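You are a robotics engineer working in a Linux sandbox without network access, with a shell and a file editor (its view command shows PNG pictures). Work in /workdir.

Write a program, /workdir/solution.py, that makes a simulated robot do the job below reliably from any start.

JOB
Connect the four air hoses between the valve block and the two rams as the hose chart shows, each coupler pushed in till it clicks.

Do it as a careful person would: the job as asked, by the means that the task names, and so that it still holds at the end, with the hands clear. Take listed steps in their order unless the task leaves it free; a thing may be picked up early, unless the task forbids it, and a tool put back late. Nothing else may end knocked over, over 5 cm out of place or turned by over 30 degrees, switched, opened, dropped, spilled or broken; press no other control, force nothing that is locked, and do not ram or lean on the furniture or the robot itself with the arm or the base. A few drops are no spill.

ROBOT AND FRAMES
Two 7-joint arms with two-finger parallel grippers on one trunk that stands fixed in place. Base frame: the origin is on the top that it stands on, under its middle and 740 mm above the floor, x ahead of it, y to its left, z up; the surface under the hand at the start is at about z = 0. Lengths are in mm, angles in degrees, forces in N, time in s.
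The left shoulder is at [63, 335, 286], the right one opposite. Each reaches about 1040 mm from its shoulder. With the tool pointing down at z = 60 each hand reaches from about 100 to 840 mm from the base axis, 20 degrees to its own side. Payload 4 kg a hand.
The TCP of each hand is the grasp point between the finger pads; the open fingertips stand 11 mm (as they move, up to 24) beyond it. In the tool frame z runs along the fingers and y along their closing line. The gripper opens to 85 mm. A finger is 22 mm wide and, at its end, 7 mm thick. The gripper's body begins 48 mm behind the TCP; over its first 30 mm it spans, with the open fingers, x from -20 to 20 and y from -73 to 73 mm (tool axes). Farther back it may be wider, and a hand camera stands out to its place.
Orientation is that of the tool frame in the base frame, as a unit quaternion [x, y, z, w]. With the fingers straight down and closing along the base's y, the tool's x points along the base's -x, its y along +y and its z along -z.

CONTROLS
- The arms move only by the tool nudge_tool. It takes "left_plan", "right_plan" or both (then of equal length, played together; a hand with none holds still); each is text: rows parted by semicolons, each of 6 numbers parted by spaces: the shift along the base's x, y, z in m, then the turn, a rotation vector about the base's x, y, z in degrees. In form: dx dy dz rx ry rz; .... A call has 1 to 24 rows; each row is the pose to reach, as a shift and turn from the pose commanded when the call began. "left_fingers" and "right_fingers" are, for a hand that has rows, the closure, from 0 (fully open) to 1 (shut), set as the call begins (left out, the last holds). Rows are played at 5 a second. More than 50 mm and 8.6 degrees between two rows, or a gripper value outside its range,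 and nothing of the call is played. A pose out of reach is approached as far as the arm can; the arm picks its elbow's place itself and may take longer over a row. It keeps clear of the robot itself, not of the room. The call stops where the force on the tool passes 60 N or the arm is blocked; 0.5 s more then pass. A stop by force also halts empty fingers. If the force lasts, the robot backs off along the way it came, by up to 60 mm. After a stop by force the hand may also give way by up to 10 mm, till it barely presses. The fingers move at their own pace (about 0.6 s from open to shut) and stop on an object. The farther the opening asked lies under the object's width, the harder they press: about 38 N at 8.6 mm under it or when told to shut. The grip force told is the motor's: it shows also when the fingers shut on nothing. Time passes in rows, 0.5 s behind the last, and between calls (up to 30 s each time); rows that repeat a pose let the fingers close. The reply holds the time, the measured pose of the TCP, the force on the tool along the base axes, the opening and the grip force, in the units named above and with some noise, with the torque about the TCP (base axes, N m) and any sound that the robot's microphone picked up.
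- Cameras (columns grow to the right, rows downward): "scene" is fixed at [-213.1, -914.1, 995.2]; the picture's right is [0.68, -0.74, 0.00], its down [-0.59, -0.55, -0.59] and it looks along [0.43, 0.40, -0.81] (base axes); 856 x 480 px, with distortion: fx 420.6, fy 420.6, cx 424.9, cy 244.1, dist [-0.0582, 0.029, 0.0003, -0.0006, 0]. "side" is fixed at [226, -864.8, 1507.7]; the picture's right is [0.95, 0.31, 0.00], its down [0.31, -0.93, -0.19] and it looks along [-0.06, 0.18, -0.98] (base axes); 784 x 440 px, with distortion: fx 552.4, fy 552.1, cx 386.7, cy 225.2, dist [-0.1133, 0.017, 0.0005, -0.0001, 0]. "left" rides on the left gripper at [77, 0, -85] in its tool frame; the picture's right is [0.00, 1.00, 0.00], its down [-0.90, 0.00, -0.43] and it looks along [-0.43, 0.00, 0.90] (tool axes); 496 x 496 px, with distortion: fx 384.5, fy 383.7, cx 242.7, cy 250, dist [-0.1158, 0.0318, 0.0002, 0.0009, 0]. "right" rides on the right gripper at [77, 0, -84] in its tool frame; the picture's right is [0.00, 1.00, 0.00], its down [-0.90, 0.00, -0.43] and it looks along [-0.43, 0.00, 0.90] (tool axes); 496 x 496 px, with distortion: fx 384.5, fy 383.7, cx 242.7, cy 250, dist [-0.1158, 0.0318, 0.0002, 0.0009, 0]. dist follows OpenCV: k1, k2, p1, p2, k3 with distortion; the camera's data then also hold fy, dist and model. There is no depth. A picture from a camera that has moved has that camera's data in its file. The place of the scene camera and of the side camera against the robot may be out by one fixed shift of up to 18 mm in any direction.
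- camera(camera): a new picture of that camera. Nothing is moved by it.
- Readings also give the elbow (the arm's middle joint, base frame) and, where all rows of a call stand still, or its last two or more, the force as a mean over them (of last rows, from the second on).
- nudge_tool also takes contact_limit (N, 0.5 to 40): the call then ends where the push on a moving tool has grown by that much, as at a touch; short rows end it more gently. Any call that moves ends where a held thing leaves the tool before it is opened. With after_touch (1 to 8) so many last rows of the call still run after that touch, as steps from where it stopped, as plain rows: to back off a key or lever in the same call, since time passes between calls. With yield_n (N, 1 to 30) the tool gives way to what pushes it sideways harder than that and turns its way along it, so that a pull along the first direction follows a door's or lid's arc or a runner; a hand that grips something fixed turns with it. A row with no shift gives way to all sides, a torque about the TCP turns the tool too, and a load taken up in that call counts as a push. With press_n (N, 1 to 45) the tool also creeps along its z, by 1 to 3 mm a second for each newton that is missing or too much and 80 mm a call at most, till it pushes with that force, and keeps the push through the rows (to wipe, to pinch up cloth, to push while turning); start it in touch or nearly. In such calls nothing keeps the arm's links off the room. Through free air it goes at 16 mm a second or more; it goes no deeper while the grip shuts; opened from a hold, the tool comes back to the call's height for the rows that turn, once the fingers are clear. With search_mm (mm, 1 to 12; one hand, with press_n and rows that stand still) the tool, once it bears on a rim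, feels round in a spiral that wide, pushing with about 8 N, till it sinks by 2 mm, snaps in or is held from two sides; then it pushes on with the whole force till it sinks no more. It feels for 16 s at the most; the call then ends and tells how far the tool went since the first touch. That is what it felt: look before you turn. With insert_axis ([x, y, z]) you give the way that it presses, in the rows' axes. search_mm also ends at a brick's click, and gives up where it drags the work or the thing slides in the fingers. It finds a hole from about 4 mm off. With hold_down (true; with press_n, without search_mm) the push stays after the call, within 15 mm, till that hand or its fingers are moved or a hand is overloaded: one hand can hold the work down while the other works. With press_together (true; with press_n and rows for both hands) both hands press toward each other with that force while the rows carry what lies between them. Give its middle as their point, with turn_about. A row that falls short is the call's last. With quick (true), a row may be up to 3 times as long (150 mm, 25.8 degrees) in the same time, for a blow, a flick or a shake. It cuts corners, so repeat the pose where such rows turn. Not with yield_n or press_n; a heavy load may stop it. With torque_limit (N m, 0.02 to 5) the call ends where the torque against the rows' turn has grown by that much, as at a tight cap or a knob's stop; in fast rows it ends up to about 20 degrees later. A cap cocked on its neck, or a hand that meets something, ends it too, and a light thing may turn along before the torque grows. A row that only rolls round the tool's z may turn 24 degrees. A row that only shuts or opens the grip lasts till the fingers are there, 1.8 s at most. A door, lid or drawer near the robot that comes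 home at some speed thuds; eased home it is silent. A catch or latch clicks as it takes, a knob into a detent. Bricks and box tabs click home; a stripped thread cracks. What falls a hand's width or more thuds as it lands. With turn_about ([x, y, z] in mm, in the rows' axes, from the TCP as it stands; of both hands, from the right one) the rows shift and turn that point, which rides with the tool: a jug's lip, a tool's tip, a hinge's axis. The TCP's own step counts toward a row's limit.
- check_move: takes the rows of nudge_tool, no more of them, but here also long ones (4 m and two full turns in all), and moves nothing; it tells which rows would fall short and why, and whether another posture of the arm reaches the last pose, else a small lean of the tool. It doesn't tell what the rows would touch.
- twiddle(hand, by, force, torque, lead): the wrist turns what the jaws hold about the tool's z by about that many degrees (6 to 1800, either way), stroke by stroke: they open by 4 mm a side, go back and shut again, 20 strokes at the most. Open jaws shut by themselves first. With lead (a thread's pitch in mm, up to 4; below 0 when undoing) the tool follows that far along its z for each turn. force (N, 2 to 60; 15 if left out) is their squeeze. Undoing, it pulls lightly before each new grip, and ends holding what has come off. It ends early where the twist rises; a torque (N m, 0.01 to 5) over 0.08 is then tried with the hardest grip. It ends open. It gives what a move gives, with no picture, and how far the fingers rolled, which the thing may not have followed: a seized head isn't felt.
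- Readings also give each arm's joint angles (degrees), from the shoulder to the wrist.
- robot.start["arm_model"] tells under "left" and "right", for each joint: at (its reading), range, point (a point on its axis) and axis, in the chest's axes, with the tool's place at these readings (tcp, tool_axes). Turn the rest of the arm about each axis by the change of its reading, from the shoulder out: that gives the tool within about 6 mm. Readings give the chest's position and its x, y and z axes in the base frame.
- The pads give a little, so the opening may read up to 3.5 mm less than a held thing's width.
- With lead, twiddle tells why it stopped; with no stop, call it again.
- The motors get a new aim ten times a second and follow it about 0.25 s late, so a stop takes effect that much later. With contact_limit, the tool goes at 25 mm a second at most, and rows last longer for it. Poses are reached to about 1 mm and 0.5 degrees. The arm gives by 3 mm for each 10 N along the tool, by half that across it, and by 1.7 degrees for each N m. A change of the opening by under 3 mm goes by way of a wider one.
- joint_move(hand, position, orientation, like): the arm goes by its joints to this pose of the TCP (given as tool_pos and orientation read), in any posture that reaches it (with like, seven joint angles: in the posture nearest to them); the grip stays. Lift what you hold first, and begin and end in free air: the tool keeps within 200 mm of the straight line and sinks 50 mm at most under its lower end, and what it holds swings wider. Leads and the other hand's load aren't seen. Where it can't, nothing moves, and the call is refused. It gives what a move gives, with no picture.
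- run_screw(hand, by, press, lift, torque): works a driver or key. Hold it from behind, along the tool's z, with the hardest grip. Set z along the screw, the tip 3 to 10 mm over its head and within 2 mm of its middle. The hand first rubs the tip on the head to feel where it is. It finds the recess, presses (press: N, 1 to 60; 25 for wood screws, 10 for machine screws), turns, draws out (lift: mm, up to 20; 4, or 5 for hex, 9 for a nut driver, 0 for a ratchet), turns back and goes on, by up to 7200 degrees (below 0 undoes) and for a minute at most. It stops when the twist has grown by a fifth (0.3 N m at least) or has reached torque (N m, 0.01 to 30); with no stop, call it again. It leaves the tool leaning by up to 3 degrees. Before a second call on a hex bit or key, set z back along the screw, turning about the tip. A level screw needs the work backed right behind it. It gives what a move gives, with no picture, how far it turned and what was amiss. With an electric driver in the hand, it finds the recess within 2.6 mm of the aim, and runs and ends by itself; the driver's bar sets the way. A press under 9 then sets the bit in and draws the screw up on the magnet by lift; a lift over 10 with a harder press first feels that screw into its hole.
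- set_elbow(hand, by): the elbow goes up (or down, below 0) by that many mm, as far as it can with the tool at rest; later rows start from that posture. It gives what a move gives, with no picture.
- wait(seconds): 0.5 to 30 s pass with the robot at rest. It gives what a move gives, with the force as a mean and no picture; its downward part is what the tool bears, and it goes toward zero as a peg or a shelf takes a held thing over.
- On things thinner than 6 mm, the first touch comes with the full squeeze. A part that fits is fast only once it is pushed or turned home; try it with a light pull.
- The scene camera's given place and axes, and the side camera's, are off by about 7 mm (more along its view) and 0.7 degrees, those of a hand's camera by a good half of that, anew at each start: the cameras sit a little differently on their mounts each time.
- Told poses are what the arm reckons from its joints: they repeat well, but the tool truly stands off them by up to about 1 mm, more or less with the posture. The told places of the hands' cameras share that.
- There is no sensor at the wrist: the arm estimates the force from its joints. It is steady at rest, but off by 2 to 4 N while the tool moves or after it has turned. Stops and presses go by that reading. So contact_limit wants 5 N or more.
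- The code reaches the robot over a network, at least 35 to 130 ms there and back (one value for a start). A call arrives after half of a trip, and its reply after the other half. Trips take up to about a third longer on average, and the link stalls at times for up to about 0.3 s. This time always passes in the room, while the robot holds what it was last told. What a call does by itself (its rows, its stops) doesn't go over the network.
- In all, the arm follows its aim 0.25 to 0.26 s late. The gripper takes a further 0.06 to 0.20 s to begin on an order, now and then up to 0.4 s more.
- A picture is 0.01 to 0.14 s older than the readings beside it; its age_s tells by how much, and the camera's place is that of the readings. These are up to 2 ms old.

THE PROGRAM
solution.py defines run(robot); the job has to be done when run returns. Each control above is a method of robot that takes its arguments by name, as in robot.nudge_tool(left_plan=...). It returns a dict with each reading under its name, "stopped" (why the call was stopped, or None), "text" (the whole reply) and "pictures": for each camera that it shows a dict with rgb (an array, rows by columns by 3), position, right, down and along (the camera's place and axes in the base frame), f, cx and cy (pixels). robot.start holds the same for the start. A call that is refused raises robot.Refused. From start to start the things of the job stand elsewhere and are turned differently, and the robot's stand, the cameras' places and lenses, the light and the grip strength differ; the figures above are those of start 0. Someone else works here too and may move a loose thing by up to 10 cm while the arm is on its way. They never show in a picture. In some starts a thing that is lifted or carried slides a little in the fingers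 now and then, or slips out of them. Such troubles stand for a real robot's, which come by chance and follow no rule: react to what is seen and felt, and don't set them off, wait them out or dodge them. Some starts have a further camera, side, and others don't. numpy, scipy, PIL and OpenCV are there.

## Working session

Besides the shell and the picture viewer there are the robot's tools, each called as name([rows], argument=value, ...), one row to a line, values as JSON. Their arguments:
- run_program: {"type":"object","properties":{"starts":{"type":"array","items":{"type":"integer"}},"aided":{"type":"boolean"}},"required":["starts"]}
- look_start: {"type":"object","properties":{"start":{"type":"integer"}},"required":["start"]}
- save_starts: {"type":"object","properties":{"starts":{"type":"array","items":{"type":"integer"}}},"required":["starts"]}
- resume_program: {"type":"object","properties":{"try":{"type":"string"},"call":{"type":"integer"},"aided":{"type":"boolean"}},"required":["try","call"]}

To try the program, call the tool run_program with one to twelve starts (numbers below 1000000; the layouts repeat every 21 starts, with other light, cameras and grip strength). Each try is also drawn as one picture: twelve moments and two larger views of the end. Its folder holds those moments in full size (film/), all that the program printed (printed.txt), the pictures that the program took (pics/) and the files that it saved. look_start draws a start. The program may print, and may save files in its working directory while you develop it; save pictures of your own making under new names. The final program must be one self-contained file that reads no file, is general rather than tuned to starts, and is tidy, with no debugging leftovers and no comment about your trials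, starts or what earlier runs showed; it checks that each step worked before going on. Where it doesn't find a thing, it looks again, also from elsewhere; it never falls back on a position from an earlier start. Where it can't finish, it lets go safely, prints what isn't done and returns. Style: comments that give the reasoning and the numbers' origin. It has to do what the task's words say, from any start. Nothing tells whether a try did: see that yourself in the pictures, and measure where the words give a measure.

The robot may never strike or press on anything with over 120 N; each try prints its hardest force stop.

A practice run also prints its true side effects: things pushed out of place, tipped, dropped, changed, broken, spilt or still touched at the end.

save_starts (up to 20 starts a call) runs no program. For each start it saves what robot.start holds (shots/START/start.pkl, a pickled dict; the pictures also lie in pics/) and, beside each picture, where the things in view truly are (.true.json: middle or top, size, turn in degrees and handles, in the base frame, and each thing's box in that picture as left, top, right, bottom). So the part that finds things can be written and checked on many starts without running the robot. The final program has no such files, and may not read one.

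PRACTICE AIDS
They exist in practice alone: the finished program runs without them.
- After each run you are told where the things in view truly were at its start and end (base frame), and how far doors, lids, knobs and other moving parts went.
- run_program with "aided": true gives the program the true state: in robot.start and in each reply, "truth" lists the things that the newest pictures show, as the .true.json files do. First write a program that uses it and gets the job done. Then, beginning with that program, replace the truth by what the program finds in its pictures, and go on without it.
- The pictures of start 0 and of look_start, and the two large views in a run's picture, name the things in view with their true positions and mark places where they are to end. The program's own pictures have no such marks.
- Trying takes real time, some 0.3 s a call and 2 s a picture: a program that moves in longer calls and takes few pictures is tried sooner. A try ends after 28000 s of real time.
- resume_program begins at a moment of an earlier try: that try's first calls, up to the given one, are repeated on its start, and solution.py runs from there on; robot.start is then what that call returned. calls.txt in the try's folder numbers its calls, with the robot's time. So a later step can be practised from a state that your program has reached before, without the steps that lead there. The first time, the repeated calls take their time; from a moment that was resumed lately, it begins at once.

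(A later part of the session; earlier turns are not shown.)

```bash
cd /workdir; cat src/60_plan.py
```

```text
# ------------------------------------------------------------------ planning a coupler's way

OPENING = 27.0       # 5.5 mm on either side of a coupler, and still clear of the next port's one
ROLLS = (0, 5, -5, 9, -9)  # rolled farther, the pads would not reach below a coupler's middle
HOVER = 85.0         # from here the camera sees a coupler whole, and the fingers clear the hoses' bows
LENGTHS = {"blue": 367.0, "green": 426.0, "orange": 387.0, "yellow": 387.0}  # between the couplers' middles
BEND = 75.0          # how far before its port a hose turns aside; 68 mm of its length are then used up
LAYING = 55.0        # a hose bent farther from its port's axis does not stay where it is laid

# Something to grip: a coupler or, with a lead, the hose itself that far short of its coupler.
Loose = collections.namedtuple("Loose", "colour pose lead", defaults=[0])
# port is None in a plan that only shifts a coupler to a better place.
Plan = collections.namedtuple("Plan", "cost port roll held run")


def grip_on(coupler, pitch, roll):
    """The hand's pose for taking a coupler."""
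    pose = np.r_[coupler[:4], coupler[4] + pitch, roll]
    # Pitched, the pads hold by their lower corners, which belong on the sleeve.
    pose[:3] += 8 * np.sin(np.radians(max(pitch, 0))) * heading(coupler[3])
    # The fingertips' corners stay 1 mm above what the coupler lies on.
    corners = around(pose, grid_of((-11, 11), (-OPENING / 2 - 7, OPENING / 2 + 7), [-6.3]))
    return backed_off(pose, max(coupler[2] - RADIUS + 1 - corners[:, 2].min(), 0) / axes_of(pose)[2, 2])


def relative(pose, base):
    return pose_from((pose[:3] - base[:3]) @ axes_of(base), axes_of(base).T @ axes_of(pose))


def with_yaw(pose, yaw):
    """The same pose with its yaw counted in the same turn as this one."""
    return np.r_[pose[:3], yaw + wrap(pose[3] - yaw), pose[4:]]


def gap_to(hoses, but=None):
    """A function that gives the level distance of points from the hoses of all colours but one."""
    tree = cKDTree(np.vstack([points[:, :2] for name, points in hoses.items() if name != but] + [[[1e4, 1e4]]]))
    return lambda points: tree.query(np.asarray(points)[..., :2])[0]


class Planner:
    """Chooses how to grip a coupler, where to take it, and by which way.  Costs only rank the choices."""

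    def __init__(self, body, module, pairs):
        self.body, self.module, self.pairs = body, module, pairs

    def at_port(self, port, held, roll, short=0.0, high=0.0):
        """The hand's pose that puts a coupler, held thus, `short` before its seat and `high` above it."""
        axes = axes_of([0, 0, 0, self.module.yaw, 0, roll]) @ axes_of(np.r_[held[:5], 0]).T
        return pose_from(self.module.world([-SEATED - short, PORT_Y[port], PORT_Z + high]) - axes @ held[:3], axes)

    def seat(self, port):
        return self.at_port(port, np.zeros(6), 0)

    def approach(self, port, held, roll):
        """Poses for the look before the port, for the aim, for the push and for leaving."""
        seat = self.at_port(port, held, roll)
        return [self.at_port(port, held, roll, 34, 60), self.at_port(port, held, roll, 22), seat, backed_off(seat, 70)]

    def partner(self, colour, port):
        return sum(self.pairs[colour]) - port

    def grips(self, coupler, pitches=(0, 7, -5, 14, 22, 30), rolls=ROLLS):
        """(cost, pose) of the grips that the arm can take.

        The pitch stays the same at the port, where the module leaves no room for less than -5.
        """
        options = [(abs(pitch) / 5 + roll ** 2 / 13, grip_on(coupler, pitch, roll))
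                   for pitch in pitches for roll in rolls]
        able = self.body.can_take([backed_off(pose, lift) for lift in (0, HOVER) for _, pose in options])
        return sorted(itertools.compress(options, able.reshape(2, -1).all(0)), key=lambda option: option[0])

    def rolls(self, port, held):
        """(cost, roll) for the port; near the arm's own column the hand has to lean aside."""
        rolls = np.array([0, 9, -9, 17, -17, 25, -25, 33, -33, 41, -41])
        able = self.body.can_take([pose for roll in rolls for pose in self.approach(port, held, roll)])
        return [(abs(roll) / 12, roll) for roll in rolls[able.reshape(len(rolls), -1).all(1)][:3]]

    def tail(self, colour, port, side, angle):
        """The pose of a hose's free end that lies this far to one side (1 is left) of its port's axis."""
        yaw = self.module.yaw + 180 - side * angle
        place = self.module.world([-BEND, PORT_Y[port], RADIUS]) + (LENGTHS[colour] - 82) * heading(yaw)
        return np.r_[place, yaw - side * 15, 0, 0]

    @functools.cache
    def finishing_cost(self, colour, port, side):
        """How hard the second end will be, if the first goes into this port and the hose is laid to this side."""
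        costs = []
        for angle in (LAYING - 25, LAYING - 10, LAYING + 3):  # the springy hose straightens by about 10 degrees
            tail = self.tail(colour, port, side, angle)
            line = np.linspace(self.seat(port)[:3], tail[:3], 12)
            post = min(segment_distance(line, a, b).min() - r for a, b, r in [*self.body.rods, self.body.column])
            plan = post > 10 and self.cheapest(self.connections(Loose(colour, tail), [self.partner(colour, port)], {}),
                                               np.zeros(7), limit=25)
            costs.append(plan.cost if plan else 25)
        return np.dot(costs, [0.25, 0.55, 0.2])

    def layings(self, colour, port, hoses):
        """(cost, yaw) for laying a hose toward its first port from either side.

        Its free end then lies beyond the finished bows (200 mm) and short of the table's edge (360 mm).
        """
        gap = gap_to(hoses, but=colour)
        for side in (1, -1):
            ends = [self.tail(colour, port, side, angle)[:3] for angle in (LAYING - 15, LAYING - 5, LAYING + 5)]
            crowded = ramp(-gap(ends), -80, -25).mean()
            yield self.finishing_cost(colour, port, side) + 20 * crowded, self.module.yaw - side * LAYING

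    def hanging_ways(self, hover, ready, colour, port, yaw):
        """Ways for a hose's first end: up till the hose hangs free, round, and down along a line."""
        free, pitch = LENGTHS[colour] - 25, ready[4]  # lifted this high, the other end leaves the table
        bend = self.module.world([-BEND, PORT_Y[port], 0])
        x, y, _ = self.module.local(hover[:3])
        # The hanging end trails 150 mm behind the hand; it must not come over the module.
        top = self.module.world([min(x, -115, 150 * np.cos(np.radians(hover[3] - self.module.yaw)) - 60), y, 0])
        out = (top - self.body.shoulder) * [1, 1, 0]
        top -= unit(out) * max(np.linalg.norm(out) - 460, 0)  # the arm reaches less far up there
        outer = bend - 240 * heading(yaw)
        inner = self.module.world([-125, self.module.local(outer)[1], 0])
        # It has to pass over the bows, which are up to 55 mm high.
        for (cost, above), turn in itertools.product(((0, 65), (1.5, 45), (4, 25), (10, 5)),
                                                     wrap(yaw - hover[3]) + np.array([0, 360, -360])):
            if abs(turn) > 290:
                continue
            before, after, end = hover[3], hover[3] + turn, with_yaw(ready, hover[3] + turn)
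            # Turning near the module keeps the hanging end farthest from the table's edge.
            turns = [(2, [(outer, before)]), (2.5, [])]
            if np.abs(wrap(np.linspace(before, after, 20) - self.module.yaw)).max() < 125:
                turns += [(0, [(inner, after)]), (0.5, [(inner, before), (inner, after)])]
            # This slope drags the end as it lands, and so keeps the hose from curling under.
            down = [np.r_[bend - run * heading(yaw) + (free - drop) * UP, after, pitch, 0]
                    for run, drop in ((220, 0), (140, 65), (60, 155))]
            lasts = (down[2], np.r_[down[2][:5], end[5]], np.r_[bend[:2], 220, end[3:]])
            for (more, places), (rank, last) in itertools.product(turns, enumerate(lasts)):
                high = [np.r_[place[:2], free + above, facing, pitch, 0]
                        for place, facing in [(top, before), *places, (outer, after)]]
                yield cost + more + rank + abs(turn) / 90, [*high, *down[:2], last, end]

    def bowing_ways(self, hover, ready, colour, port):
        """Ways for the second end, turning so that the hose makes a plain bow between the ports."""
        anchor = self.seat(self.partner(colour, port))
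        side = np.sign(PORT_Y[port] - PORT_Y[self.partner(colour, port)])
        natural = -side * 180 - wrap(hover[3] - self.module.yaw - 180)
        for cost, turn in ((0, natural), (20, natural + side * 360)):
            end = with_yaw(ready, hover[3] + turn)
            if abs(natural) < 175:  # it lies on the port's side already
                middle = hover + [0.45, 0.45, 0.5, 0.6, 0.5, 0.5] * (end - hover)
                middle[:3] += 30 * side * self.module.axes[:, 1]
                yield cost, [middle, end]
                for more, lift in ((1, 60), (2, 120)):  # higher up the hand can pass nearer to its shoulder
                    yield cost + more, [middle + np.r_[lift * UP, 0, 0, 0], end]
            # Passing over its first port, the hose is held up, so that its slack cannot fall into a loop.
            for (more, taut), (rank, shares) in itertools.product(
                    ((2, 0.72), (3, 0.6), (3, 0.8)), enumerate(([0.4, 0.85], [0.15, 0.6], [0.7, 1.0]))):
                middles = hover + np.c_[[0.35, 0.8], [0.35, 0.8], [0, 0], shares, [0.3, 0.6], [0.3, 0.6]] * (end - hover)
                level = np.linalg.norm(middles[:, :2] - anchor[:2], axis=1)
                middles[:, 2] = PORT_Z + np.sqrt(np.maximum((taut * LENGTHS[colour]) ** 2 - level ** 2, 80 ** 2))
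                yield cost + more + rank, [*middles, end]

    def connections(self, loose, ports, hoses):
        """(cost, port, roll, held, waypoints) of the ways that plug a coupler in."""
        layings = {port: list(self.layings(loose.colour, port, hoses)) for port in ports if len(ports) == 2}
        for grip_cost, grip in self.grips(loose.pose)[:6]:
            held, hover = relative(loose.pose, grip), backed_off(grip, HOVER)
            for port in ports:
                for roll_cost, roll in self.rolls(port, held):
                    ready, *rest = self.approach(port, held, roll)
                    ways = self.bowing_ways(hover, ready, loose.colour, port) if len(ports) == 1 else [
                        (cost + more, way) for cost, yaw in layings[port]
                        for more, way in self.hanging_ways(hover, ready, loose.colour, port, yaw)]
                    for cost, way in ways:
                        way = [hover, grip, hover, *way, *(with_yaw(pose, way[-1][3]) for pose in rest)]
                        yield grip_cost + roll_cost + cost, port, roll, held, way

    def pushes(self, loose, ports, _):
        """The same for a coupler that was left in the mouth of its port."""
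        port, held = self.entered(loose, ports), np.zeros(6)
        for cost, roll in self.rolls(port, held):
            grip = np.r_[loose.pose[:5], roll]
            rest = [with_yaw(pose, grip[3]) for pose in self.approach(port, held, roll)[2:]]
            yield cost, port, roll, held, [backed_off(grip, HOVER), grip, grip, grip, *rest]

    def entered(self, loose, ports):
        return next((port for port in ports if np.linalg.norm(loose.pose[:3] - self.seat(port)[:3]) < 16), None)

    def shifts(self, loose, ports, hoses):
        """The same for the ways that draw an awkward coupler to a place where it is easily taken."""
        yaw = loose.pose[3]
        places = self.module.world(grid_of(range(-300, -80, 30), range(-480, 481, 30), [RADIUS]))
        moves = places - loose.pose[:3] - loose.lead * heading(yaw)
        distance = np.linalg.norm(moves, axis=1)
        if len(ports) == 1:  # the end can only swing about its port
            out = places - self.module.world([-BEND, PORT_Y[self.partner(loose.colour, ports[0])], 0])
            slack = LENGTHS[loose.colour] - 80 - np.linalg.norm(out, axis=1)
            costs = np.where(slack < 0, np.inf, slack / 5)  # a taut hose would pull its other end out
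        else:  # pulled, the hose follows; pushed, it would buckle
            out = 150 * heading(yaw) + moves * (moves @ heading(yaw) > 0)[:, None]
            costs = np.maximum(-moves @ heading(yaw), 0) / 25
        goals = np.c_[places, yaw + wrap(np.degrees(np.arctan2(out[:, 1], out[:, 0])) - yaw), np.zeros((len(places), 2))]
        costs += distance / 70 + 12 * ramp(-gap_to(hoses, but=loose.colour)(places), -55, -20)
        inward = np.c_[unit((self.body.shoulder - places) * [1, 1, 0]), np.zeros((len(goals), 3))]
        easy = (distance > 45) & (costs < 25)
        easy[easy] = self.body.can_take((goals + 25 * inward)[easy]) & self.body.can_take((goals - 40 * inward)[easy])
        # A thin hose is only caught by fingertips that both reach the table.
        grips = self.grips(loose.pose, (0, 10, -10, 20, -20, 30, -30, -40), (0,) if loose.lead else ROLLS)
        costs += 16 if loose.lead or not grips or grips[0][0] > 2.5 else 36  # no gain if it is easy already
        for (grip_cost, grip), k in itertools.product(grips[:6], sorted(np.flatnonzero(easy), key=costs.take)[:15]):
            held, hover, pitch = relative(loose.pose, grip), backed_off(grip, HOVER), grip[4] - loose.pose[4]
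            goal = goals[k] - np.r_[loose.lead * heading(goals[k, 3]), 0, 0, 0]
            # Set down by a hand that is pitched less, the coupler stands aslant and needs more height.
            for less, lift in itertools.product({0, pitch / 2}, (0, 110)):
                down = grip_on(goal, pitch - less, 0) + np.r_[(4 + abs(less) / 2) * UP, 0, 0, 0]
                above = backed_off(down, HOVER)
                middle = (hover + above) / 2 + np.r_[lift * UP, 0, 0, 0]
                yield (grip_cost / 2 + costs[k] + abs(less) / 8 + lift / 100, None, 0, held,
                       [hover, grip, hover, middle, above, down, down, above])

    def cheapest(self, options, joints, here=None, limit=np.inf):
        """The best Plan among options that the arm can follow, if it costs less than the limit; else None."""
        options = sorted((option for option in options if option[0] < limit), key=lambda option: option[0])
        takeable, best, tries, found = functools.cache(lambda *pose: self.body.can_take([pose])[0]), None, 0, 0
        for cost, port, roll, held, way in options[:2000]:
            if cost > limit or found == 4 or tries == 120:
                break
            if all(takeable(*pose) for pose in way):
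                start = way[0] if here is None else with_yaw(here, way[0][3])
                run = self.body.plan([start, *way], joints, from_here=here is not None)
                tries, found = tries + 1, found + (run is not None)
                if run is not None and cost + run.cost / 4 < limit:
                    limit = cost + run.cost / 4
                    best = Plan(limit, port, roll, held, run)
        return best

    def plan(self, loose, ports, hoses, joints, here=None, limit=np.inf):
        """The best Plan for a hose that has these ports free, or None.

        Its waypoints are: start, hover, grip, lift, the way ..., and the four of the approach.
        """
        if loose.lead:
            kinds = [self.shifts]
        else:
            kinds = [self.connections, self.shifts] if self.entered(loose, ports) is None else [self.pushes]
        best = None
        for kind in kinds:
            best = self.cheapest(kind(loose, ports, hoses), joints, here, best.cost if best else limit) or best
        return best
```

```bash
cd /workdir; cat src/70_job.py
```

```text
# ------------------------------------------------------------------ the job

SAFE_HEIGHT = 420.0  # the chart, the tallest thing on the table, ends at 365
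ROUNDS = 26          # eight couplers, and twice as many more for shifts and setbacks
# In the frame of the hand's pose: what the fingers sweep as they come down and shut, and what they would enclose.
BESIDE = grid_of(np.arange(-12, 13, 3), np.r_[-22:-11:2, 12:23:2], np.arange(-4, 45, 4))
FINGER_SPACE = np.vstack([BESIDE, grid_of(np.arange(-12, 28, 3), np.arange(-9, 10, 3), np.arange(12, 45, 4))])


def same_place(a, b):
    """Whether two sightings are of one coupler; two that point opposite ways may lie side by side."""
    return np.linalg.norm(a[:2] - b[:2]) < (14 if abs(wrap(a[3] - b[3])) > 120 else 25)


def obstruction(views, loose, grip):
    """How many points of the fingers' space hold another hose; that is so only where all pictures show one."""
    points, seen = around(grip, FINGER_SPACE), []
    for view in views:
        others = np.max([view.maps[name] for name in (*COLOURS, "brass") if name != loose.colour], 0)
        others *= view.maps[loose.colour] < 0.2
        others *= ~silhouette(view, around(loose.pose, grid_of((-15, TIP + 2), (-9.5, 9.5), (-7, 7)))) | bool(loose.lead)
        seen.append(view.sample(others, points))
    return int((np.min(seen, 0) > 0.5).sum())


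class Job:
    def __init__(self, robot):
        self.robot = robot
        self.arms = [Arm(robot, hand) for hand in ("left", "right")]
        self.arm = self.module = self.pairs = self.planner = None
        self.plugged = set()
        self.tried = []  # what was gripped, or was to be, since a coupler last went into a port
        self.last_resort = False  # nothing lies free, so the fingers feel their way in between the hoses

    # -------------------------------------------------------------- getting to know the place

    def take_arm(self, place):
        """Choose the arm that is nearer to a place, and fold the other one away on its own side."""
        self.arm, idle = sorted(self.arms, key=lambda arm: np.linalg.norm(arm.body.shoulder - place))
        idle.body.rods = POST + self.arm.body.as_rods(self.arm.joints)
        spot = (idle.body.shoulder * [1, 1, 0] + 290 * heading(20 * np.sign(idle.body.shoulder[1]))
                + (SAFE_HEIGHT + 30) * UP)
        if np.linalg.norm(idle.pose[:3] - spot) > 20 and not idle.visit(
                [np.r_[spot, yaw, 0, 0] for yaw in range(0, 360, 45)]):
            raise Setback("the idle arm could not be parked")
        self.arm.body.rods = POST + idle.body.as_rods(idle.joints)

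    def look_at(self, module, target, distances, tilts, turns=(0, 25, -25), calibrated=True):
        """A hand picture of a point in the module's frame, the first choices preferred; None if out of reach."""
        choices = [view_pose(module.world(target), distance, module.yaw + turn, tilt, roll)
                   for roll in (0, 18, -18) for turn in turns for distance in distances for tilt in tilts]
        return self.arm.look(calibrated) if self.arm.visit(choices) else None

    def confirm_module(self, guess):
        """Look down on a guess.  It is the module if it looks so and the chart behind it can be read."""
        self.take_arm(guess.origin)
        module = None
        for target in ([80, 0, 140], [140, 0, 200], [140, -110, 200], [140, 110, 200]):
            view = self.look_at(module or guess, target, (540, 480), (24, 14))
            if view is None:
                continue
            if module is None:
                score, module = find_module(view, open_fingers(view), guess.origin, 200)
                print("module", score, module and (module.origin, module.yaw))  # dbg
                if score < 0.6:
                    return False
            self.pairs = read_chart(view, module)
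            if self.pairs is not None:
                self.module = self.arm.body.module = module
                return True
        return False

    def find_the_module(self):
        for arm in self.arms:
            arm.line(np.r_[arm.pose[:2], max(arm.pose[2], SAFE_HEIGHT), arm.pose[3:]], opening=85)
        fixed = [name for name in ("scene", "side") if name in self.robot.start["pictures"]]
        pictures = self.robot.start["pictures"]
        for _ in range(3):
            guesses = [guess for name in fixed for guess in module_guesses(View(pictures[name]))]
            for _, guess in sorted(guesses, key=lambda guess: -guess[0])[:4]:
                with contextlib.suppress(Setback):
                    if self.confirm_module(guess):
                        return
            # The arms stand elsewhere now, and hide other things.
            pictures = {name: self.robot.camera(camera=name)["pictures"][name] for name in fixed}
        raise Setback("the module and its chart were not found")

    def measure_ports(self):
        """Sight the ports from several sides; that gives the module's place and the camera's error."""
        views = []
        for distances in ((230, 280), (300, 340), (200, 250)):
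            for left, turn, tilt in ((-190, 30, 35), (-60, -35, 30), (0, 0, 40), (60, 35, 45), (190, -30, 35)):
                view = self.look_at(self.module, [0, left, PORT_Z], distances, (tilt, tilt - 10),
                                    (turn, turn + 15, turn - 15), calibrated=False)
                views += [view] if view else []
            module, error = self.module, np.zeros(6)
            for reach in (18, 5):
                sightings = [(index, port, see_port(view.corrected(error), module, port, reach))
                             for index, view in enumerate(views) for port in range(8)]
                sightings = [sighting for sighting in sightings if sighting[2] is not None]
                module, error, misses = fit_module(views, sightings, module)
            print(module.origin, module.yaw, error, [(i, k, round(float(m), 1)) for (i, k, _), m in zip(sightings, misses)])  # dbg
            good = [port for (_, port, _), miss in zip(sightings, misses) if miss < 1.5]
            if len(good) >= 12 and len(set(good)) >= 7:
                self.module = self.arm.body.module = module
                self.arm.camera_error = error
                self.planner = Planner(self.arm.body, module, self.pairs)
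                return
        raise Setback("the ports could not be measured")

    # -------------------------------------------------------------- the hoses on the table

    def free_ports(self, colour):
        return [port for port in self.pairs[colour] if port not in self.plugged]

    def keep_hoses(self, view):
        """Blank the module and the chart out of a picture's colour maps."""
        pixels = np.indices(view.rgb.shape[:2]).transpose(1, 2, 0)[..., ::-1]
        x, y, _ = np.moveaxis(self.module.local(view.at_height(pixels, 0)), -1, 0)
        other = ndimage.binary_dilation(module_silhouette(view, self.module)) | (x > 90) | (np.abs(y) > 680)
        view.maps = {name: image * ~other for name, image in view.maps.items()}
        return view

    def sights_in(self, view, colour):
        """(doubt, Loose) of a colour's couplers in a picture, without those that are plugged in."""
        for score, pose in spot_couplers(view, colour):
            # The more nearly a coupler is seen from above, the less its unknown height matters.
            doubt = np.linalg.norm(pose[:2] - view.place[:2]) / 3000 - score
            for port in self.pairs[colour]:
                seat = self.planner.seat(port)
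                if np.linalg.norm(view.at_height(view.project(pose[:3]), PORT_Z) - seat[:3]) < 18:
                    if port not in self.plugged:
                        yield doubt, Loose(colour, seat)
                    break
            else:
                yield doubt, Loose(colour, pose)

    def surveys(self):
        """The loose couplers and each hose's points on the table, from ever more pictures."""
        sights, hoses = [], {colour: np.zeros((0, 3)) for colour in COLOURS}
        # The later rows look behind the arm's column, over the table's edge and close to the module.
        for x, lefts in ((-190, (330, 0, -330)), (-280, (480, -100, -440)), (-70, (420, 140, -140, -420))):
            for left in sorted(lefts, reverse=self.module.local(self.arm.pose[:3])[1] > 0):
                view = self.look_at(self.module, [x, left, 0], (520, 450), (0, 12), (0, 35, -35, 70, -70))
                if view is not None:
                    self.keep_hoses(view)
                    for colour in COLOURS:
                        sights += self.sights_in(view, colour)
                        pixels = np.argwhere(view.maps[colour] > 0.6)[:, ::-1]
                        hoses[colour] = np.vstack([hoses[colour], view.at_height(pixels, HOSE_RADIUS)])
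            couplers = []
            for _, loose in sorted(sights, key=lambda sight: sight[0]):
                others = [other.pose for other in couplers if other.colour == loose.colour]
                if len(others) < len(self.free_ports(loose.colour)) and not any(same_place(loose.pose, o) for o in others):
                    couplers.append(loose)
            yield couplers, hoses

    def choose(self, couplers, hoses):
        """What to grip next and its plan; None if there is nothing."""
        candidates = list(couplers)
        for colour in COLOURS:
            ports = self.free_ports(colour)
            if ports and len(hoses[colour]):
                anchor = (hoses[colour].mean(0) if len(ports) == 2
                          else self.planner.seat(self.planner.partner(colour, ports[0])))
                candidates += [Loose(colour, pose, lead) for pose, lead in spot_handles(hoses[colour], anchor)
                               if abs(self.module.local(pose[:3])[1]) < 540]  # farther out lie other things
        gap, ranked = gap_to(hoses), []
        for loose in candidates:
            tried = sum(other.colour == loose.colour and bool(other.lead) == bool(loose.lead)
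                        and same_place(other.pose, loose.pose) for other in self.tried)
            crowded = np.mean(gap(around(loose.pose, BESIDE * [1, 1.15, 0])) < 1.5) * (loose.pose[2] < PORT_Z)
            # A begun hose is finished first.  Then come those near the ports, before bows lie over them.
            cost = (45 * (len(self.free_ports(loose.colour)) - 1) - np.median(self.module.local(hoses[loose.colour])[:, 0]) / 40
                    + 25 * tried + 30 * ramp(crowded, 0.02, 0.12) + (20 + loose.lead / 25 if loose.lead else 0))
            if tried < 2:
                ranked.append((cost, loose))
        best, limit = None, np.inf
        for cost, loose in sorted(ranked, key=lambda entry: entry[0]):
            if cost < limit:
                plan = self.planner.plan(loose, self.free_ports(loose.colour), hoses, self.arm.joints, limit=limit - cost)
                print("  ", loose.colour, round(loose.lead), self.module.local(loose.pose[:3]), round(wrap(loose.pose[3] - self.module.yaw)), f"cost {cost:.1f}", plan and (round(float(plan.cost), 1), plan.port, int(plan.roll), plan.held[4:]))  # dbg
                if plan is not None:
                    best, limit = (loose, plan), cost + plan.cost
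        return best

    def next_step(self):
        """(loose, plan, hoses) of the next thing to do, or None.  It looks on while a better one may be hidden."""
        self.arm.line(self.arm.aim, opening=85)  # open fingers hide the least
        step = None
        for couplers, hoses in self.surveys():
            choice = self.choose(couplers, hoses)
            step = choice and (*choice, hoses)
            begun = {colour for colour in COLOURS if len(self.free_ports(colour)) == 1}
            if step and (len(couplers) + len(self.plugged) == 8
                         or choice[1].port is not None and begun <= {loose.colour for loose in couplers}):
                break
        return step

    # -------------------------------------------------------------- one coupler

    def line_up(self, loose, plan, hoses):
        """Measure what is to be gripped from above and from the hover pose, and plan again from there."""
        arm, ports = self.arm, self.free_ports(loose.colour)
        for _ in range(3):
            hover, posture = plan.run.poses[0], plan.run.postures[0]
            choices = [view_pose(loose.pose[:3], distance, hover[3] + turn, tilt, roll) for distance in (240, 300)
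                       for tilt, roll in ((0, 0), (6, 0), (15, 18), (15, -18), (42, 0)) for turn in (0, 30, -30)]
            if not arm.visit(choices, like=posture):
                raise Setback("it cannot be looked at")
            views = [self.keep_hoses(arm.look())]
            if not arm.travel(posture, hover):
                break
            views.append(self.keep_hoses(arm.look()))
            pose = (measure_handle(views[1], loose.colour, loose.pose) if loose.lead
                    else measure_coupler(views, loose.colour, loose.pose))
            print("measured", pose, "guess", loose.pose)  # dbg
            if pose is None:
                raise Setback("it is not where it was seen")
            near = np.linalg.norm(pose[:2] - loose.pose[:2]) < 25
            loose = loose._replace(pose=pose)
            here = self.planner.plan(loose, ports, hoses, arm.joints, arm.pose, plan.cost + 10) if near else None
            if here is not None:
                grip = here.run.poses[here.run.marks[2]]
                print("taken", obstruction(views, loose, grip), here.port, here.roll, here.held, "way yaws", np.round(wrap(here.run.poses[here.run.marks][:, 3] - self.module.yaw)), "top", here.run.poses[:, 2].max())  # dbg
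                if obstruction(views, loose, grip) > 20 and not self.last_resort:
                    self.tried.append(loose)  # a second look would show the same
                    raise Setback("another hose lies in the fingers' way")
                return here
            plan = self.planner.plan(loose, ports, hoses, arm.joints)
            if plan is None:
                break
        raise Setback("it cannot be reached")

    def check_hold(self, loose):
        width = 2 * (HOSE_RADIUS if loose.lead else RADIUS)
        if self.arm.stopped or not width - 3.5 < self.arm.width < width + 1.5:  # the pads give a little
            raise Setback("it is not in the fingers")

    def pick_up(self, loose, plan):
        arm = self.arm
        hover, grip, lift = plan.run.poses[plan.run.marks[1:4]]
        arm.line(hover, opening=OPENING, rest=2)
        arm.line(backed_off(grip, 20))
        arm.line(grip, contact_limit=10)
        if np.linalg.norm(arm.pose[:3] - grip[:3]) > 3.5:
            raise Setback("the fingers did not get down beside it")
        arm.set_fingers(0)
        self.check_hold(loose)
        arm.line(lift, speed=100)
        self.check_hold(loose)

    def carry(self, loose, plan):
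        span = slice(plan.run.marks[3], plan.run.marks[-4] + 1)
        self.arm.follow(plan.run.poses[span], plan.run.postures[span])
        self.check_hold(loose)

    def put_down(self, plan):
        self.arm.line(plan.run.poses[plan.run.marks[-2]], contact_limit=10)
        self.arm.set_fingers(OPENING)
        self.arm.line(backed_off(self.arm.aim, HOVER), speed=100)

    def see_hold(self, colour, held):
        """How the coupler sits in the fingers now; it may have slid or tipped on the way."""
        view = self.arm.look().seen_from(self.arm.pose)
        # The pads fix its side and its yaw.  One picture tells depth poorly, so that is half trusted.
        pose, misfit = fit_coupler([view], colour, held, [3, 0.05, 0.5, 0.3, 2])
        print("held", held, "->", pose, misfit)  # dbg
        if misfit > 0.15 or (np.abs(pose - held)[[0, 2, 4]] > [6, 3, 9]).any():
            raise Setback("it has slid in the fingers")
        return pose

    def push_home(self, loose, plan, held):
        """Push the coupler into its port till it clicks, and try it with a light pull."""
        arm, (inward, left, _) = self.arm, self.module.axes.T
        seat, mouth = self.planner.at_port(plan.port, held, plan.roll), port_places(self.module)[plan.port]

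        def before_seat(short, turn=np.zeros(3)):
            rocked = Rotation.from_rotvec(turn, degrees=True).as_matrix()
            return pose_from(mouth + rocked @ (seat[:3] - mouth) - short * inward, rocked @ axes_of(seat))

        outside = (seat - arm.aim)[:3] @ inward > 22
        if outside:
            arm.line(before_seat(22), speed=80)
        arm.heard = ""
        # The catch takes at about 12 N, and the arm gives 1 mm for each 2 N.
        arm.line(before_seat(-10), contact_limit=25)
        if "snap" not in arm.heard and (seat - arm.pose)[:3] @ inward > 7:  # the nipple bears on the rim
            arm.line(before_seat(18), speed=60)
            self.check_hold(loose)
            arm.line(arm.aim, rest=1, press_n=20, search_mm=6, insert_axis=inward.tolist())
            found = (arm.pose - seat)[:3]
            if found @ inward < -7:
                raise Setback("it did not find its port")
            seat[:3] += found - (found @ inward) * inward
        # A coupler that stands askew sticks short of the catch; a firmer push with some rocking frees it.
        for turn in (0 * UP, 3 * UP, -3 * UP, 4 * left, -4 * left):
            if "snap" not in arm.heard:
                arm.line(before_seat(-16, turn), speed=40, rest=1)
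        arm.line(before_seat(6), speed=40, rest=2)
        self.check_hold(loose)
        behind = (arm.pose - arm.aim)[:3] @ inward
        print("pull", behind, arm.force @ inward, arm.heard)  # dbg
        if behind < 2:
            raise Setback("it did not hold in its port")
        arm.line(before_seat(-3))  # take up the catch's play again
        arm.line(before_seat(0), opening=OPENING, rest=3)
        arm.line(backed_off(arm.aim, 70), speed=100)
        # One that only sticks withstands the pull too.  Let go, the port lines it up for a second push.
        if outside and "snap" not in arm.heard:
            raise Setback("it did not click in")
        self.plugged.add(plan.port)

    def let_go(self):
        """Leave whatever state a setback found the hand in, with nothing held and the hand clear."""
        arm, module = self.arm, self.module
        if 3 < arm.width < 22 and arm.aim[2] > 20:
            x, y, z = module.local(arm.aim[:3])
            pose = np.r_[module.world([min(x, -125), y, z]), arm.aim[3:]]
            arm.line(pose, speed=60)
            if z > 150:  # a hanging hose is laid along the table, so that it does not run over the edge
                side = 1 if wrap(pose[3] - module.yaw) > 0 else -1
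                arm.line(np.r_[pose[:3], module.yaw + 80 * side, 0, 0])
                arm.line(np.r_[module.world([-125, np.clip(y + side * z / 2, -450, 450), 90]), arm.aim[3:]], speed=120)
            arm.line(np.r_[arm.aim[:2], 20, arm.aim[3:]], contact_limit=10)
        if arm.width < 22:
            arm.set_fingers(OPENING)
        if arm.aim[2] < HOVER:
            arm.line(backed_off(arm.aim, 70), speed=100)

    def handle(self, loose, plan, hoses):
        """Grip a coupler and plug it in, or only shift it."""
        try:
            plan = self.line_up(loose, plan, hoses)
            self.pick_up(loose, plan)
            self.carry(loose, plan)
            if plan.port is not None:
                self.push_home(loose, plan, self.see_hold(loose.colour, plan.held))
                print(f"{loose.colour} hose: connected to {PORT_NAMES[plan.port]}")
                self.tried, self.last_resort = [], False
                return
            self.put_down(plan)
            print(f"{loose.colour} hose: shifted for a better grip")
        except Setback as setback:
            print(f"{loose.colour} hose: {setback}")
            self.let_go()
        self.tried.append(loose)

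    # -------------------------------------------------------------- the whole

    def check_ports(self):
        """Look at the plugged ports, and forget those whose coupler is not seen seated."""
        self.arm.line(self.arm.aim, opening=85)
        unseen = {port: colour for colour in COLOURS for port in self.pairs[colour] if port in self.plugged}
        for left, tilt in ((130, 0), (-130, 0), (-150, 15), (0, 15), (150, 15), (220, 0)):
            view = self.look_at(self.module, [-SEATED, left, PORT_Z], (330, 390), (tilt, tilt + 8)) if unseen else None
            for port, colour in list(unseen.items()) if view else []:
                seat = self.planner.seat(port)
                if view.inside(view.project(seat[:3]), 25):
                    pose, misfit = fit_coupler([view], colour, seat, [10, 0.3, 0.3, 1, 1])
                    short = (seat - pose)[:3] @ self.module.axes[:, 0]
                    print("  seat", port, round(misfit, 2), round(short, 1))  # dbg
                    # The catch has 3 mm of play; a coupler that has not reached it stands 5 mm out or more.
                    if misfit < 0.12 and abs(short) < 4.2:
                        del unseen[port]
        self.plugged -= set(unseen)

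    def connect_all(self):
        for _ in range(ROUNDS):
            try:
                step = self.next_step() if len(self.plugged) < 8 else None
                if step:
                    self.handle(*step)
                    continue
                before = set(self.plugged)
                self.check_ports()
                if len(self.plugged) == 8 or self.last_resort and self.plugged == before:
                    return
                self.tried, self.last_resort = [], self.plugged == before
            except Setback as setback:
                print(setback)

    def stand_clear(self):
        with contextlib.suppress(Setback):
            self.arm.visit([np.r_[self.module.world([x, y, 350]), self.module.yaw + turn, 0, 0]
                            for x in (-120, -200) for y in (-150, 0, 150) for turn in (0, 60, -60)])


def run(robot):
    job = Job(robot)
    try:
        job.find_the_module()
        job.measure_ports()
    except Setback as setback:
        print(f"Not done, no hose is connected: {setback}.")
        return
    job.connect_all()
    job.stand_clear()
    missing = [f"{colour} hose to {PORT_NAMES[port]}" for colour in COLOURS for port in job.free_ports(colour)]
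    print(f"Not done: {', '.join(missing)}." if missing else "All four hoses are connected.")
```

```bash
cd /workdir; ls runs; grep -v '^  #' runs/015_start16/log.txt | cut -c1-220 | head -120
```

```text
003_start0
004_start0
005_start0
006_start0
007_start0
008_start0
009_start0
010_start0
011_start0
011_start13
011_start20
011_start6
012_start0
013_start1
013_start10
013_start12
013_start2
013_start3
013_start5
013_start6
013_start7
013_start8
013_start9
014_start10
014_start2
014_start3
014_start7
014_start8
014_start9
015_start11
015_start13
015_start14
015_start16
015_start17
015_start2
015_start3
015_start4
015_start8
015_start9
module 0.7128704107162106 (array([ 325. , -549.5,    0. ]), 360.0)
[ 319.4 -548.1    0. ] 360.2027543703712 [ 0.7 -2.2 -6.8 -0.   0.2  0.2] [(0, 5, 0.3), (0, 6, 0.9), (0, 7, 0.5), (1, 2, 0.1), (1, 3, 0.2), (1, 4, 0.2), (1, 5, 0.3), (1, 6, 0.1), (1, 7, 0.1), (2, 2, 0.1), (2, 3, 0.0), (2,
   blue 0 [-123.4  294.6    8. ] 106 cost 46.3 (26.8, None, 0, array([30.1, -4.3]))
   yellow 0 [-169.6  344.3    8. ] 99 cost 48.1 (23.8, None, 0, array([20.1, -4.7]))
   yellow 0 [-84.8 -19.8   8. ] -77 cost 48.1 (15.2, 7, 0, array([-0.,  0.]))
   green 0 [-186.6   54.4    8. ] 102 cost 48.2 None
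   green 0 [-109.8 -345.3    8. ] -86 cost 48.2 None
   orange 0 [-219.3 -308.     8. ] -105 cost 49.0 (12.6, 3, 0, array([-0.,  0.]))
measured [ 101.9 -857.9    8.   255.7   -0.     0. ] guess [ 101.2 -856.9    8.   255.2    0.     0. ]
taken 0 3 0 [ 0.  0.  0. -0. -0.  0.] way yaws [-105. -104. -104. -104. -104.   55.   55.   55.   55.   55.    0.    0.    0.    0.] top 427.0
held [ 0.  0.  0. -0. -0.  0.] -> [ 1.3  0.1  0.2 -0.1  0.8  0. ] 0.049953506092692404
pull 5.546922327336905 9.692154072668759 heard: snap
orange hose: connected to valve 2
   orange 0 [-267.7 -203.4    8. ] -119 cost 5.2 (2.7, 6, 0, array([-0.,  0.]))
measured [  52.5 -753.9    8.   241.7   -0.     0. ] guess [  52.4 -752.4    8.   241.4    0.     0. ]
taken 0 6 0 [ 0.  0.  0. -0. -0.  0.] way yaws [-119. -118. -118. -118.  -47.    0.    0.    0.    0.] top 110.0
held [ 0.  0.  0. -0. -0.  0.] -> [ 1.4  0.1 -0.1 -0.1  0.4  0. ] 0.054821373181642714
pull 5.648121871023924 9.589323719639006 heard: snap
orange hose: connected to nozzle ram A
   blue 0 [-121.6  293.7    8. ] 105 cost 45.8 (27.2, None, 0, array([30.1, -4.3]))
   yellow 0 [-168.4  344.5    8. ] 100 cost 48.1 (24.3, None, 0, array([20.1, -4.7]))
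   yellow 0 [-84.2 -21.4   8. ] -80 cost 48.1 (11.2, 5, 0, array([-0.,  0.]))
   green 0 [-185.9   54.4    8. ] 100 cost 48.3 None
   green 0 [-110.4 -347.2    8. ] -81 cost 48.3 None
measured [ 235.8 -565.7    8.   280.8   -0.     0. ] guess [ 235.2 -569.8    8.   280.2    0.     0. ]
taken 0 5 0 [ 0.  0.  0. -0. -0.  0.] way yaws [-80. -79. -79. -79. -79.  55.  55.  55.  55.  55.   0.   0.   0.   0.] top 427.0
yellow hose: a move was stopped (stopped (right hand): the force on the tool passed its limit at 70 N (the readings are from after the stop); the commanded pose is now the measured one)
   blue 0 [-121.8  293.7    8. ] 106 cost 45.8 (27.2, None, 0, array([30.1, -4.3]))
   green 0 [-111.7 -348.3    8. ] -80 cost 48.3 (17.4, 4, 0, array([-0.,  0.]))
   yellow 0 [-160.5  250.9    8. ] 92 cost 48.5 None
   blue 0 [-28.5 -40.6   8. ] -74 cost 56.5 None
measured [ 209.8 -896.3    8.   279.7   -0.     0. ] guess [ 208.9 -896.8    8.   279.8    0.     0. ]
taken 0 4 0 [ 0.  0.  0. -0. -0.  0.] way yaws [-80. -81. -81. -81. -81.  55.  55.  55.  55.  55.   0.   0.   0.   0.] top 446.0
held [ 0.  0.  0. -0. -0.  0.] -> [ 1.5  0.1 -0.7 -0.1 -0.9  0. ] 0.07396855740981002
pull 5.415590841564186 7.691104978090132 heard: snap
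green hose: connected to valve 3
   green 0 [-307.6 -267.9    8. ] -121 cost 5.3 (11.2, 0, -9, array([5., 0.]))
green hose: it cannot be looked at
   green 52 [-276. -213.    8.] -117 cost 27.3 (20.5, None, 0, array([-0.,  0.]))
   green 79 [-264.1 -188.8    8. ] -116 cost 28.4 None
   green 115 [-248.1 -157.4    8. ] -119 cost 29.8 None
   green 0 [-307.6 -268.1    8. ] -121 cost 30.2 (9.6, 0, -9, array([5., 0.]))
   green 141 [-234.9 -134.5    8. ] -122 cost 30.9 None
measured [  13.1 -817.5    8.   239.5   -0.     0. ] guess [  12.7 -817.2    8.   239.4    0.     0. ]
taken 0 0 -9 [-0.  -0.  -0.2  0.   5.   0. ] way yaws [-121. -121. -121. -121.  144.   36.    0.    0.    0.    0.] top 291.5705790886749
held [-0.  -0.  -0.2  0.   5.   0. ] -> [ 2.1  0.1 -1.1 -0.1  4.1  0. ] 0.10214903449670376
pull 5.494878730598164 7.891103725829492 heard: snap
green hose: connected to dose ram A
   blue 0 [-123.6  294.8    8. ] 106 cost 46.3 (27.1, None, 0, array([30.1, -4.3]))
   yellow 0 [-174.  246.    8.] 102 cost 48.3 None
   blue 49 [-44.9  26.8   8. ] -80 cost 68.3 None
   blue 73 [-48.7  50.    8. ] -81 cost 69.2 None
   yellow 41 [-125.3  -72.4    8. ] -82 cost 70.0 None
   blue 112 [-55.3  89.    8. ] -79 cost 70.8 None
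   yellow 63 [-127.6  -50.6    8. ] -87 cost 70.8 None
   yellow 83 [-168.9  211.6    8. ] 100 cost 71.6 None
   yellow 100 [-129.3  -13.2    8. ] -87 cost 72.3 None
   yellow 100 [-164.8  191.8    8. ] 103 cost 72.3 None
measured [ 194.4 -253.7    8.   105.8   -0.     0. ] guess [ 194.7 -253.8    8.   106.1    0.     0. ]
taken 0 None 0 [ 0.   0.  -6.6 -2.5 30.1 -4.3] way yaws [106. 106. 106. 106.  98.  91.  91.  91.  91.] top 103.53603743631965
blue hose: shifted for a better grip
   blue 0 [-91.1 449.2   8. ] 93 cost 46.6 (22.5, 2, 0, array([-0.,  0.]))
   blue 0 [-67.3 102.2   8. ] -85 cost 46.6 None
   yellow 0 [-173.7  247.9    8. ] 98 cost 48.4 None
   blue 53 [-69.8 168.1   8. ] -92 cost 68.7 None
measured [ 226.9 -101.     8.    93.     0.     0. ] guess [226.6 -99.3   8.   93.1   0.    0. ]
taken 0 2 0 [ 0.  0.  0. -0. -0.  0.] way yaws [93. 93. 93. 93. 93. 55. 55. 55. 55. 55.  0.  0.  0.  0.] top 407.0
held [ 0.  0.  0. -0. -0.  0.] -> [ 1.   0.1 -0.4 -0.1 -0.5  0. ] 0.062056868842504956
pull 5.58009768807005 9.299587897485235 heard: snap
blue hose: connected to valve 1
   blue 0 [-264.2 -152.2    8. ] -110 cost 1.4 (6.9, 1, 9, array([-0.,  0.]))
measured [  58.  -698.8    8.   250.1   -0.     0. ] guess [  55.7 -701.2    8.   250.1    0.     0. ]
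taken 0 1 9 [ 0.  0.  0. -0. -0.  0.] way yaws [-110. -110. -110. -110.  150.   37.    0.    0.    0.    0.] top 292.3052885959902
held [ 0.  0.  0. -0. -0.  0.] -> [ 1.5  0.1 -0.4 -0.  -0.2  0. ] 0.06946422351822072
pull 5.084085729483672 9.300295642275255 heard: snap
blue hose: connected to dose ram B
   yellow 0 [-174.9  251.2    8. ] 93 cost 48.2 (29.5, None, 0, array([40.1, -3.8]))
   yellow 46 [-165.1  191.7    8. ] 104 cost 70.0 None
   yellow 56 [-127.6  -50.8    8. ] -88 cost 70.5 None
   yellow 93 [-129.   -14.4    8. ] -87 cost 71.9 None
measured [ 144.1 -302.3    8.    98.4   -0.     0. ] guess [ 143.6 -297.5    8.    93.4    0.     0. ]
taken 0 None 0 [  0.    0.  -10.5  -5.8  40.3  -6.9] way yaws [93. 98. 98. 98. 89. 80. 80. 80. 80.] top 104.5561578543358
yellow hose: shifted for a better grip
   yellow 0 [-78.2 451.9   8. ] 78 cost 47.4 (8.7, 5, 0, array([-0.,  0.]))
measured [239.2 -99.7   8.   81.8  -0.    0. ] guess [239.5 -96.5   8.   78.5   0.    0. ]
taken 0 5 0 [ 0.  0.  0. -0. -0.  0.] way yaws [78. 82. 82. 82. 82. 55. 55. 55. 55. 55.  0.  0.  0.  0.] top 427.0
held [ 0.  0.  0. -0. -0.  0.] -> [ 2.2  0.1 -0.2 -0.1 -1.2  0. ] 0.07628752920053952
pull 6.038261047728783 9.401002760934954 heard: snap
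yellow hose: connected to valve 4
   yellow 0 [-240.9 -321.3    8. ] -97 cost 3.9 (3.1, 7, 0, array([-0.,  0.]))
measured [  81.1 -868.     8.   263.2   -0.     0. ] guess [  79.6 -870.3    8.   263.1    0.     0. ]
taken 0 7 0 [ 0.  0.  0. -0. -0.  0.] way yaws [-97. -97. -97. -97. -39.   0.   0.   0.   0.] top 110.0
held [ 0.  0.  0. -0. -0.  0.] -> [ 1.6  0.1 -0.3 -0.1 -0.5  0. ] 0.07336632160341029
pull 6.348242550089618 8.485084138332414 heard: snap
yellow hose: connected to nozzle ram B
  seat 1 0.04 2.6
  seat 2 0.04 1.6
  seat 0 0.04 2.2
  seat 4 0.06 1.9
  seat 3 0.27 18.2
  seat 3 0.29 8.5
  seat 6 0.03 4.7
  seat 5 0.07 1.8
  seat 7 0.09 -0.5
  seat 3 0.31 28.9
  seat 6 0.04 4.8
  seat 3 0.28 29.3
  seat 6 0.04 4.0
  seat 3 0.31 31.8
  seat 3 0.3 21.2
   orange 0 [-163.3   21.7    8. ] 68 cost 4.2 (5.8, 3, 9, array([-14.,   0.]))
measured [ 154.8 -529.6   14.9   68.8    3.3    0. ] guess [ 156.  -527.     8.    68.3    0.     0. ]
taken 105 3 0 [-1.  0. -1. -0. -7.  0.] way yaws [68. 69. 69. 69. 27.  0.  0.  0.  0.] top 110.5931283399369
orange hose: another hose lies in the fingers' way
   orange 37 [-188.4  -28.6    8. ] 57 cost 25.7 (28.4, None, 0, array([-0.,  0.]))
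   orange 42 [-217.5  -72.3    8. ] -118 cost 25.9 (24.3, None, 0, array([-0.,  0.]))
   orange 68 [-202.6  -49.     8. ] -125 cost 26.9 None
   orange 112 [-226.1  -93.6    8. ] 77 cost 28.7 None
measured [ 103.  -621.6    8.  -117.9    0.     0. ] guess [ 102.1 -621.1    8.  -117.7    0.     0. ]
taken 0 None 0 [ 0.  0.  0. -0. -0.  0.] way yaws [-118. -118. -118. -118. -117. -116. -116. -116. -116.] top 97.0
```

```bash
cd /workdir; cat dev/t18.py; cat dev/rp.py; ls runs/015_start16; ls dev
```

```text
import sys,time; sys.path.insert(0,'/workdir/dev')
import pickle,numpy as np,sol
from sol import *
np.set_printoptions(precision=0,suppress=True,linewidth=200)
start=pickle.load(open('/workdir/shots/7/start.pkl','rb'))
pairs={'blue':(1,2),'green':(0,4),'orange':(3,6),'yellow':(5,7)}
def setup(k):
    hand,other=('right','left') if k<3 else ('left','right')
    b=Body(start,hand); idle=Body(start,other); q=np.array([36,-6,50,81,4,103,150.])
    b.rods=POST+idle.as_rods(q if k<3 else q*[-1,1,1,1,1,1,1])
    m=[Frame(319.5,-550,0),Frame(319.5,-500,0),Frame(319.5,-450,0),Frame(340,368,45)][k]; b.module=m
    return b,m,Planner(b,m,pairs)
if __name__=='__main__':
  for k in range(4):
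    b,m,P=setup(k); print('column',m.local(b.shoulder)); t=time.time()
    for c in pairs:
        print(' ',c,{(p,s):round(float(P.finishing_cost(c,p,s)),1) for p in pairs[c] for s in (1,-1)},round(time.time()-t))
    for c,p in (('green',4),('blue',2),('blue',1)):
        for ang in (20,30,45,58,70):
            L=Loose(c,P.tail(c,p,-1,ang)); pl=P.cheapest(P.connections(L,[P.partner(c,p)],{}),np.zeros(7))
            print('   ',c,p,ang,m.local(L.pose[:3]),pl and (round(float(pl.cost),1),int(pl.roll),-pl.held[4:],pl.run.poses[pl.run.marks][3:-3,2],pl.run.poses[pl.run.marks][3:-3,3]-m.yaw))
import json,glob,cv2,pickle,numpy as np
def pic(f):
    j=json.load(open(f[:-4]+'.json')); j['rgb']=cv2.imread(f)[:,:,::-1].copy(); return j
def pics(run): return [f for f in sorted(glob.glob(f'/workdir/runs/{run}/pics/*.png'),key=lambda f:int(f.split('/')[-1].split('_')[0])) if '/000_' not in f]
def truths(run): return [pickle.load(open(f,'rb')) for f in sorted(glob.glob(f'/workdir/runs/{run}/truth_*.pkl'))]
calls.txt
film
film.png
log.txt
pics
printed.txt
solution.py
truth_005.pkl
truth_007.pkl
truth_009.pkl
truth_011.pkl
truth_013.pkl
truth_015.pkl
truth_018.pkl
truth_020.pkl
truth_022.pkl
truth_026.pkl
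truth_028.pkl
truth_041.pkl
truth_050.pkl
truth_052.pkl
truth_054.pkl
truth_056.pkl
truth_058.pkl
truth_066.pkl
truth_075.pkl
truth_077.pkl
truth_079.pkl
truth_081.pkl
truth_083.pkl
truth_098.pkl
truth_100.pkl
truth_102.pkl
truth_105.pkl
truth_107.pkl
truth_120.pkl
truth_129.pkl
truth_131.pkl
truth_133.pkl
truth_142.pkl
truth_144.pkl
truth_146.pkl
truth_150.pkl
truth_152.pkl
truth_163.pkl
truth_172.pkl
truth_174.pkl
truth_176.pkl
truth_179.pkl
truth_181.pkl
truth_193.pkl
truth_195.pkl
truth_197.pkl
truth_200.pkl
truth_202.pkl
truth_217.pkl
truth_226.pkl
truth_228.pkl
truth_230.pkl
truth_232.pkl
truth_234.pkl
truth_244.pkl
truth_253.pkl
truth_255.pkl
truth_257.pkl
truth_261.pkl
truth_263.pkl
truth_276.pkl
truth_278.pkl
truth_280.pkl
truth_283.pkl
truth_285.pkl
truth_300.pkl
truth_309.pkl
truth_311.pkl
truth_313.pkl
truth_316.pkl
truth_318.pkl
truth_327.pkl
truth_337.pkl
truth_339.pkl
truth_341.pkl
truth_343.pkl
truth_345.pkl
truth_347.pkl
truth_350.pkl
truth_352.pkl
truth_354.pkl
truth_356.pkl
truth_358.pkl
truth_361.pkl
truth_363.pkl
truth_365.pkl
truth_367.pkl
truth_369.pkl
truth_382.pkl
truth_384.pkl
truth_386.pkl
truth_388.pkl
truth_390.pkl
truth_398.pkl
truth_407.pkl
truth_409.pkl
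truth_411.pkl
truth_413.pkl
truth_415.pkl
truth_417.pkl
truth_420.pkl
truth_422.pkl
truth_424.pkl
truth_426.pkl
truth_428.pkl
truth_431.pkl
truth_434.pkl
truth_439.pkl
truth_441.pkl
truth_443.pkl
truth_446.pkl
truth_448.pkl
truth_451.pkl
truth_453.pkl
truth_455.pkl
truth_457.pkl
truth_460.pkl
truth_462.pkl
truth_464.pkl
truth_466.pkl
truth_468.pkl
truth_470.pkl
truth_473.pkl
truth_475.pkl
__pycache__
build.sh
camu.py
frames.pkl
grid.py
kin.py
lib0.py
montage.py
rp.py
sol.py
spy.py
t1.py
t10.py
t11.py
t12.py
t13.py
t14.py
t15.py
t16.py
t17.py
t18.py
t19.py
t2.py
t3.py
t4.py
t5.py
t6.py
t7.py
t8.py
t9.py
truth.py
```

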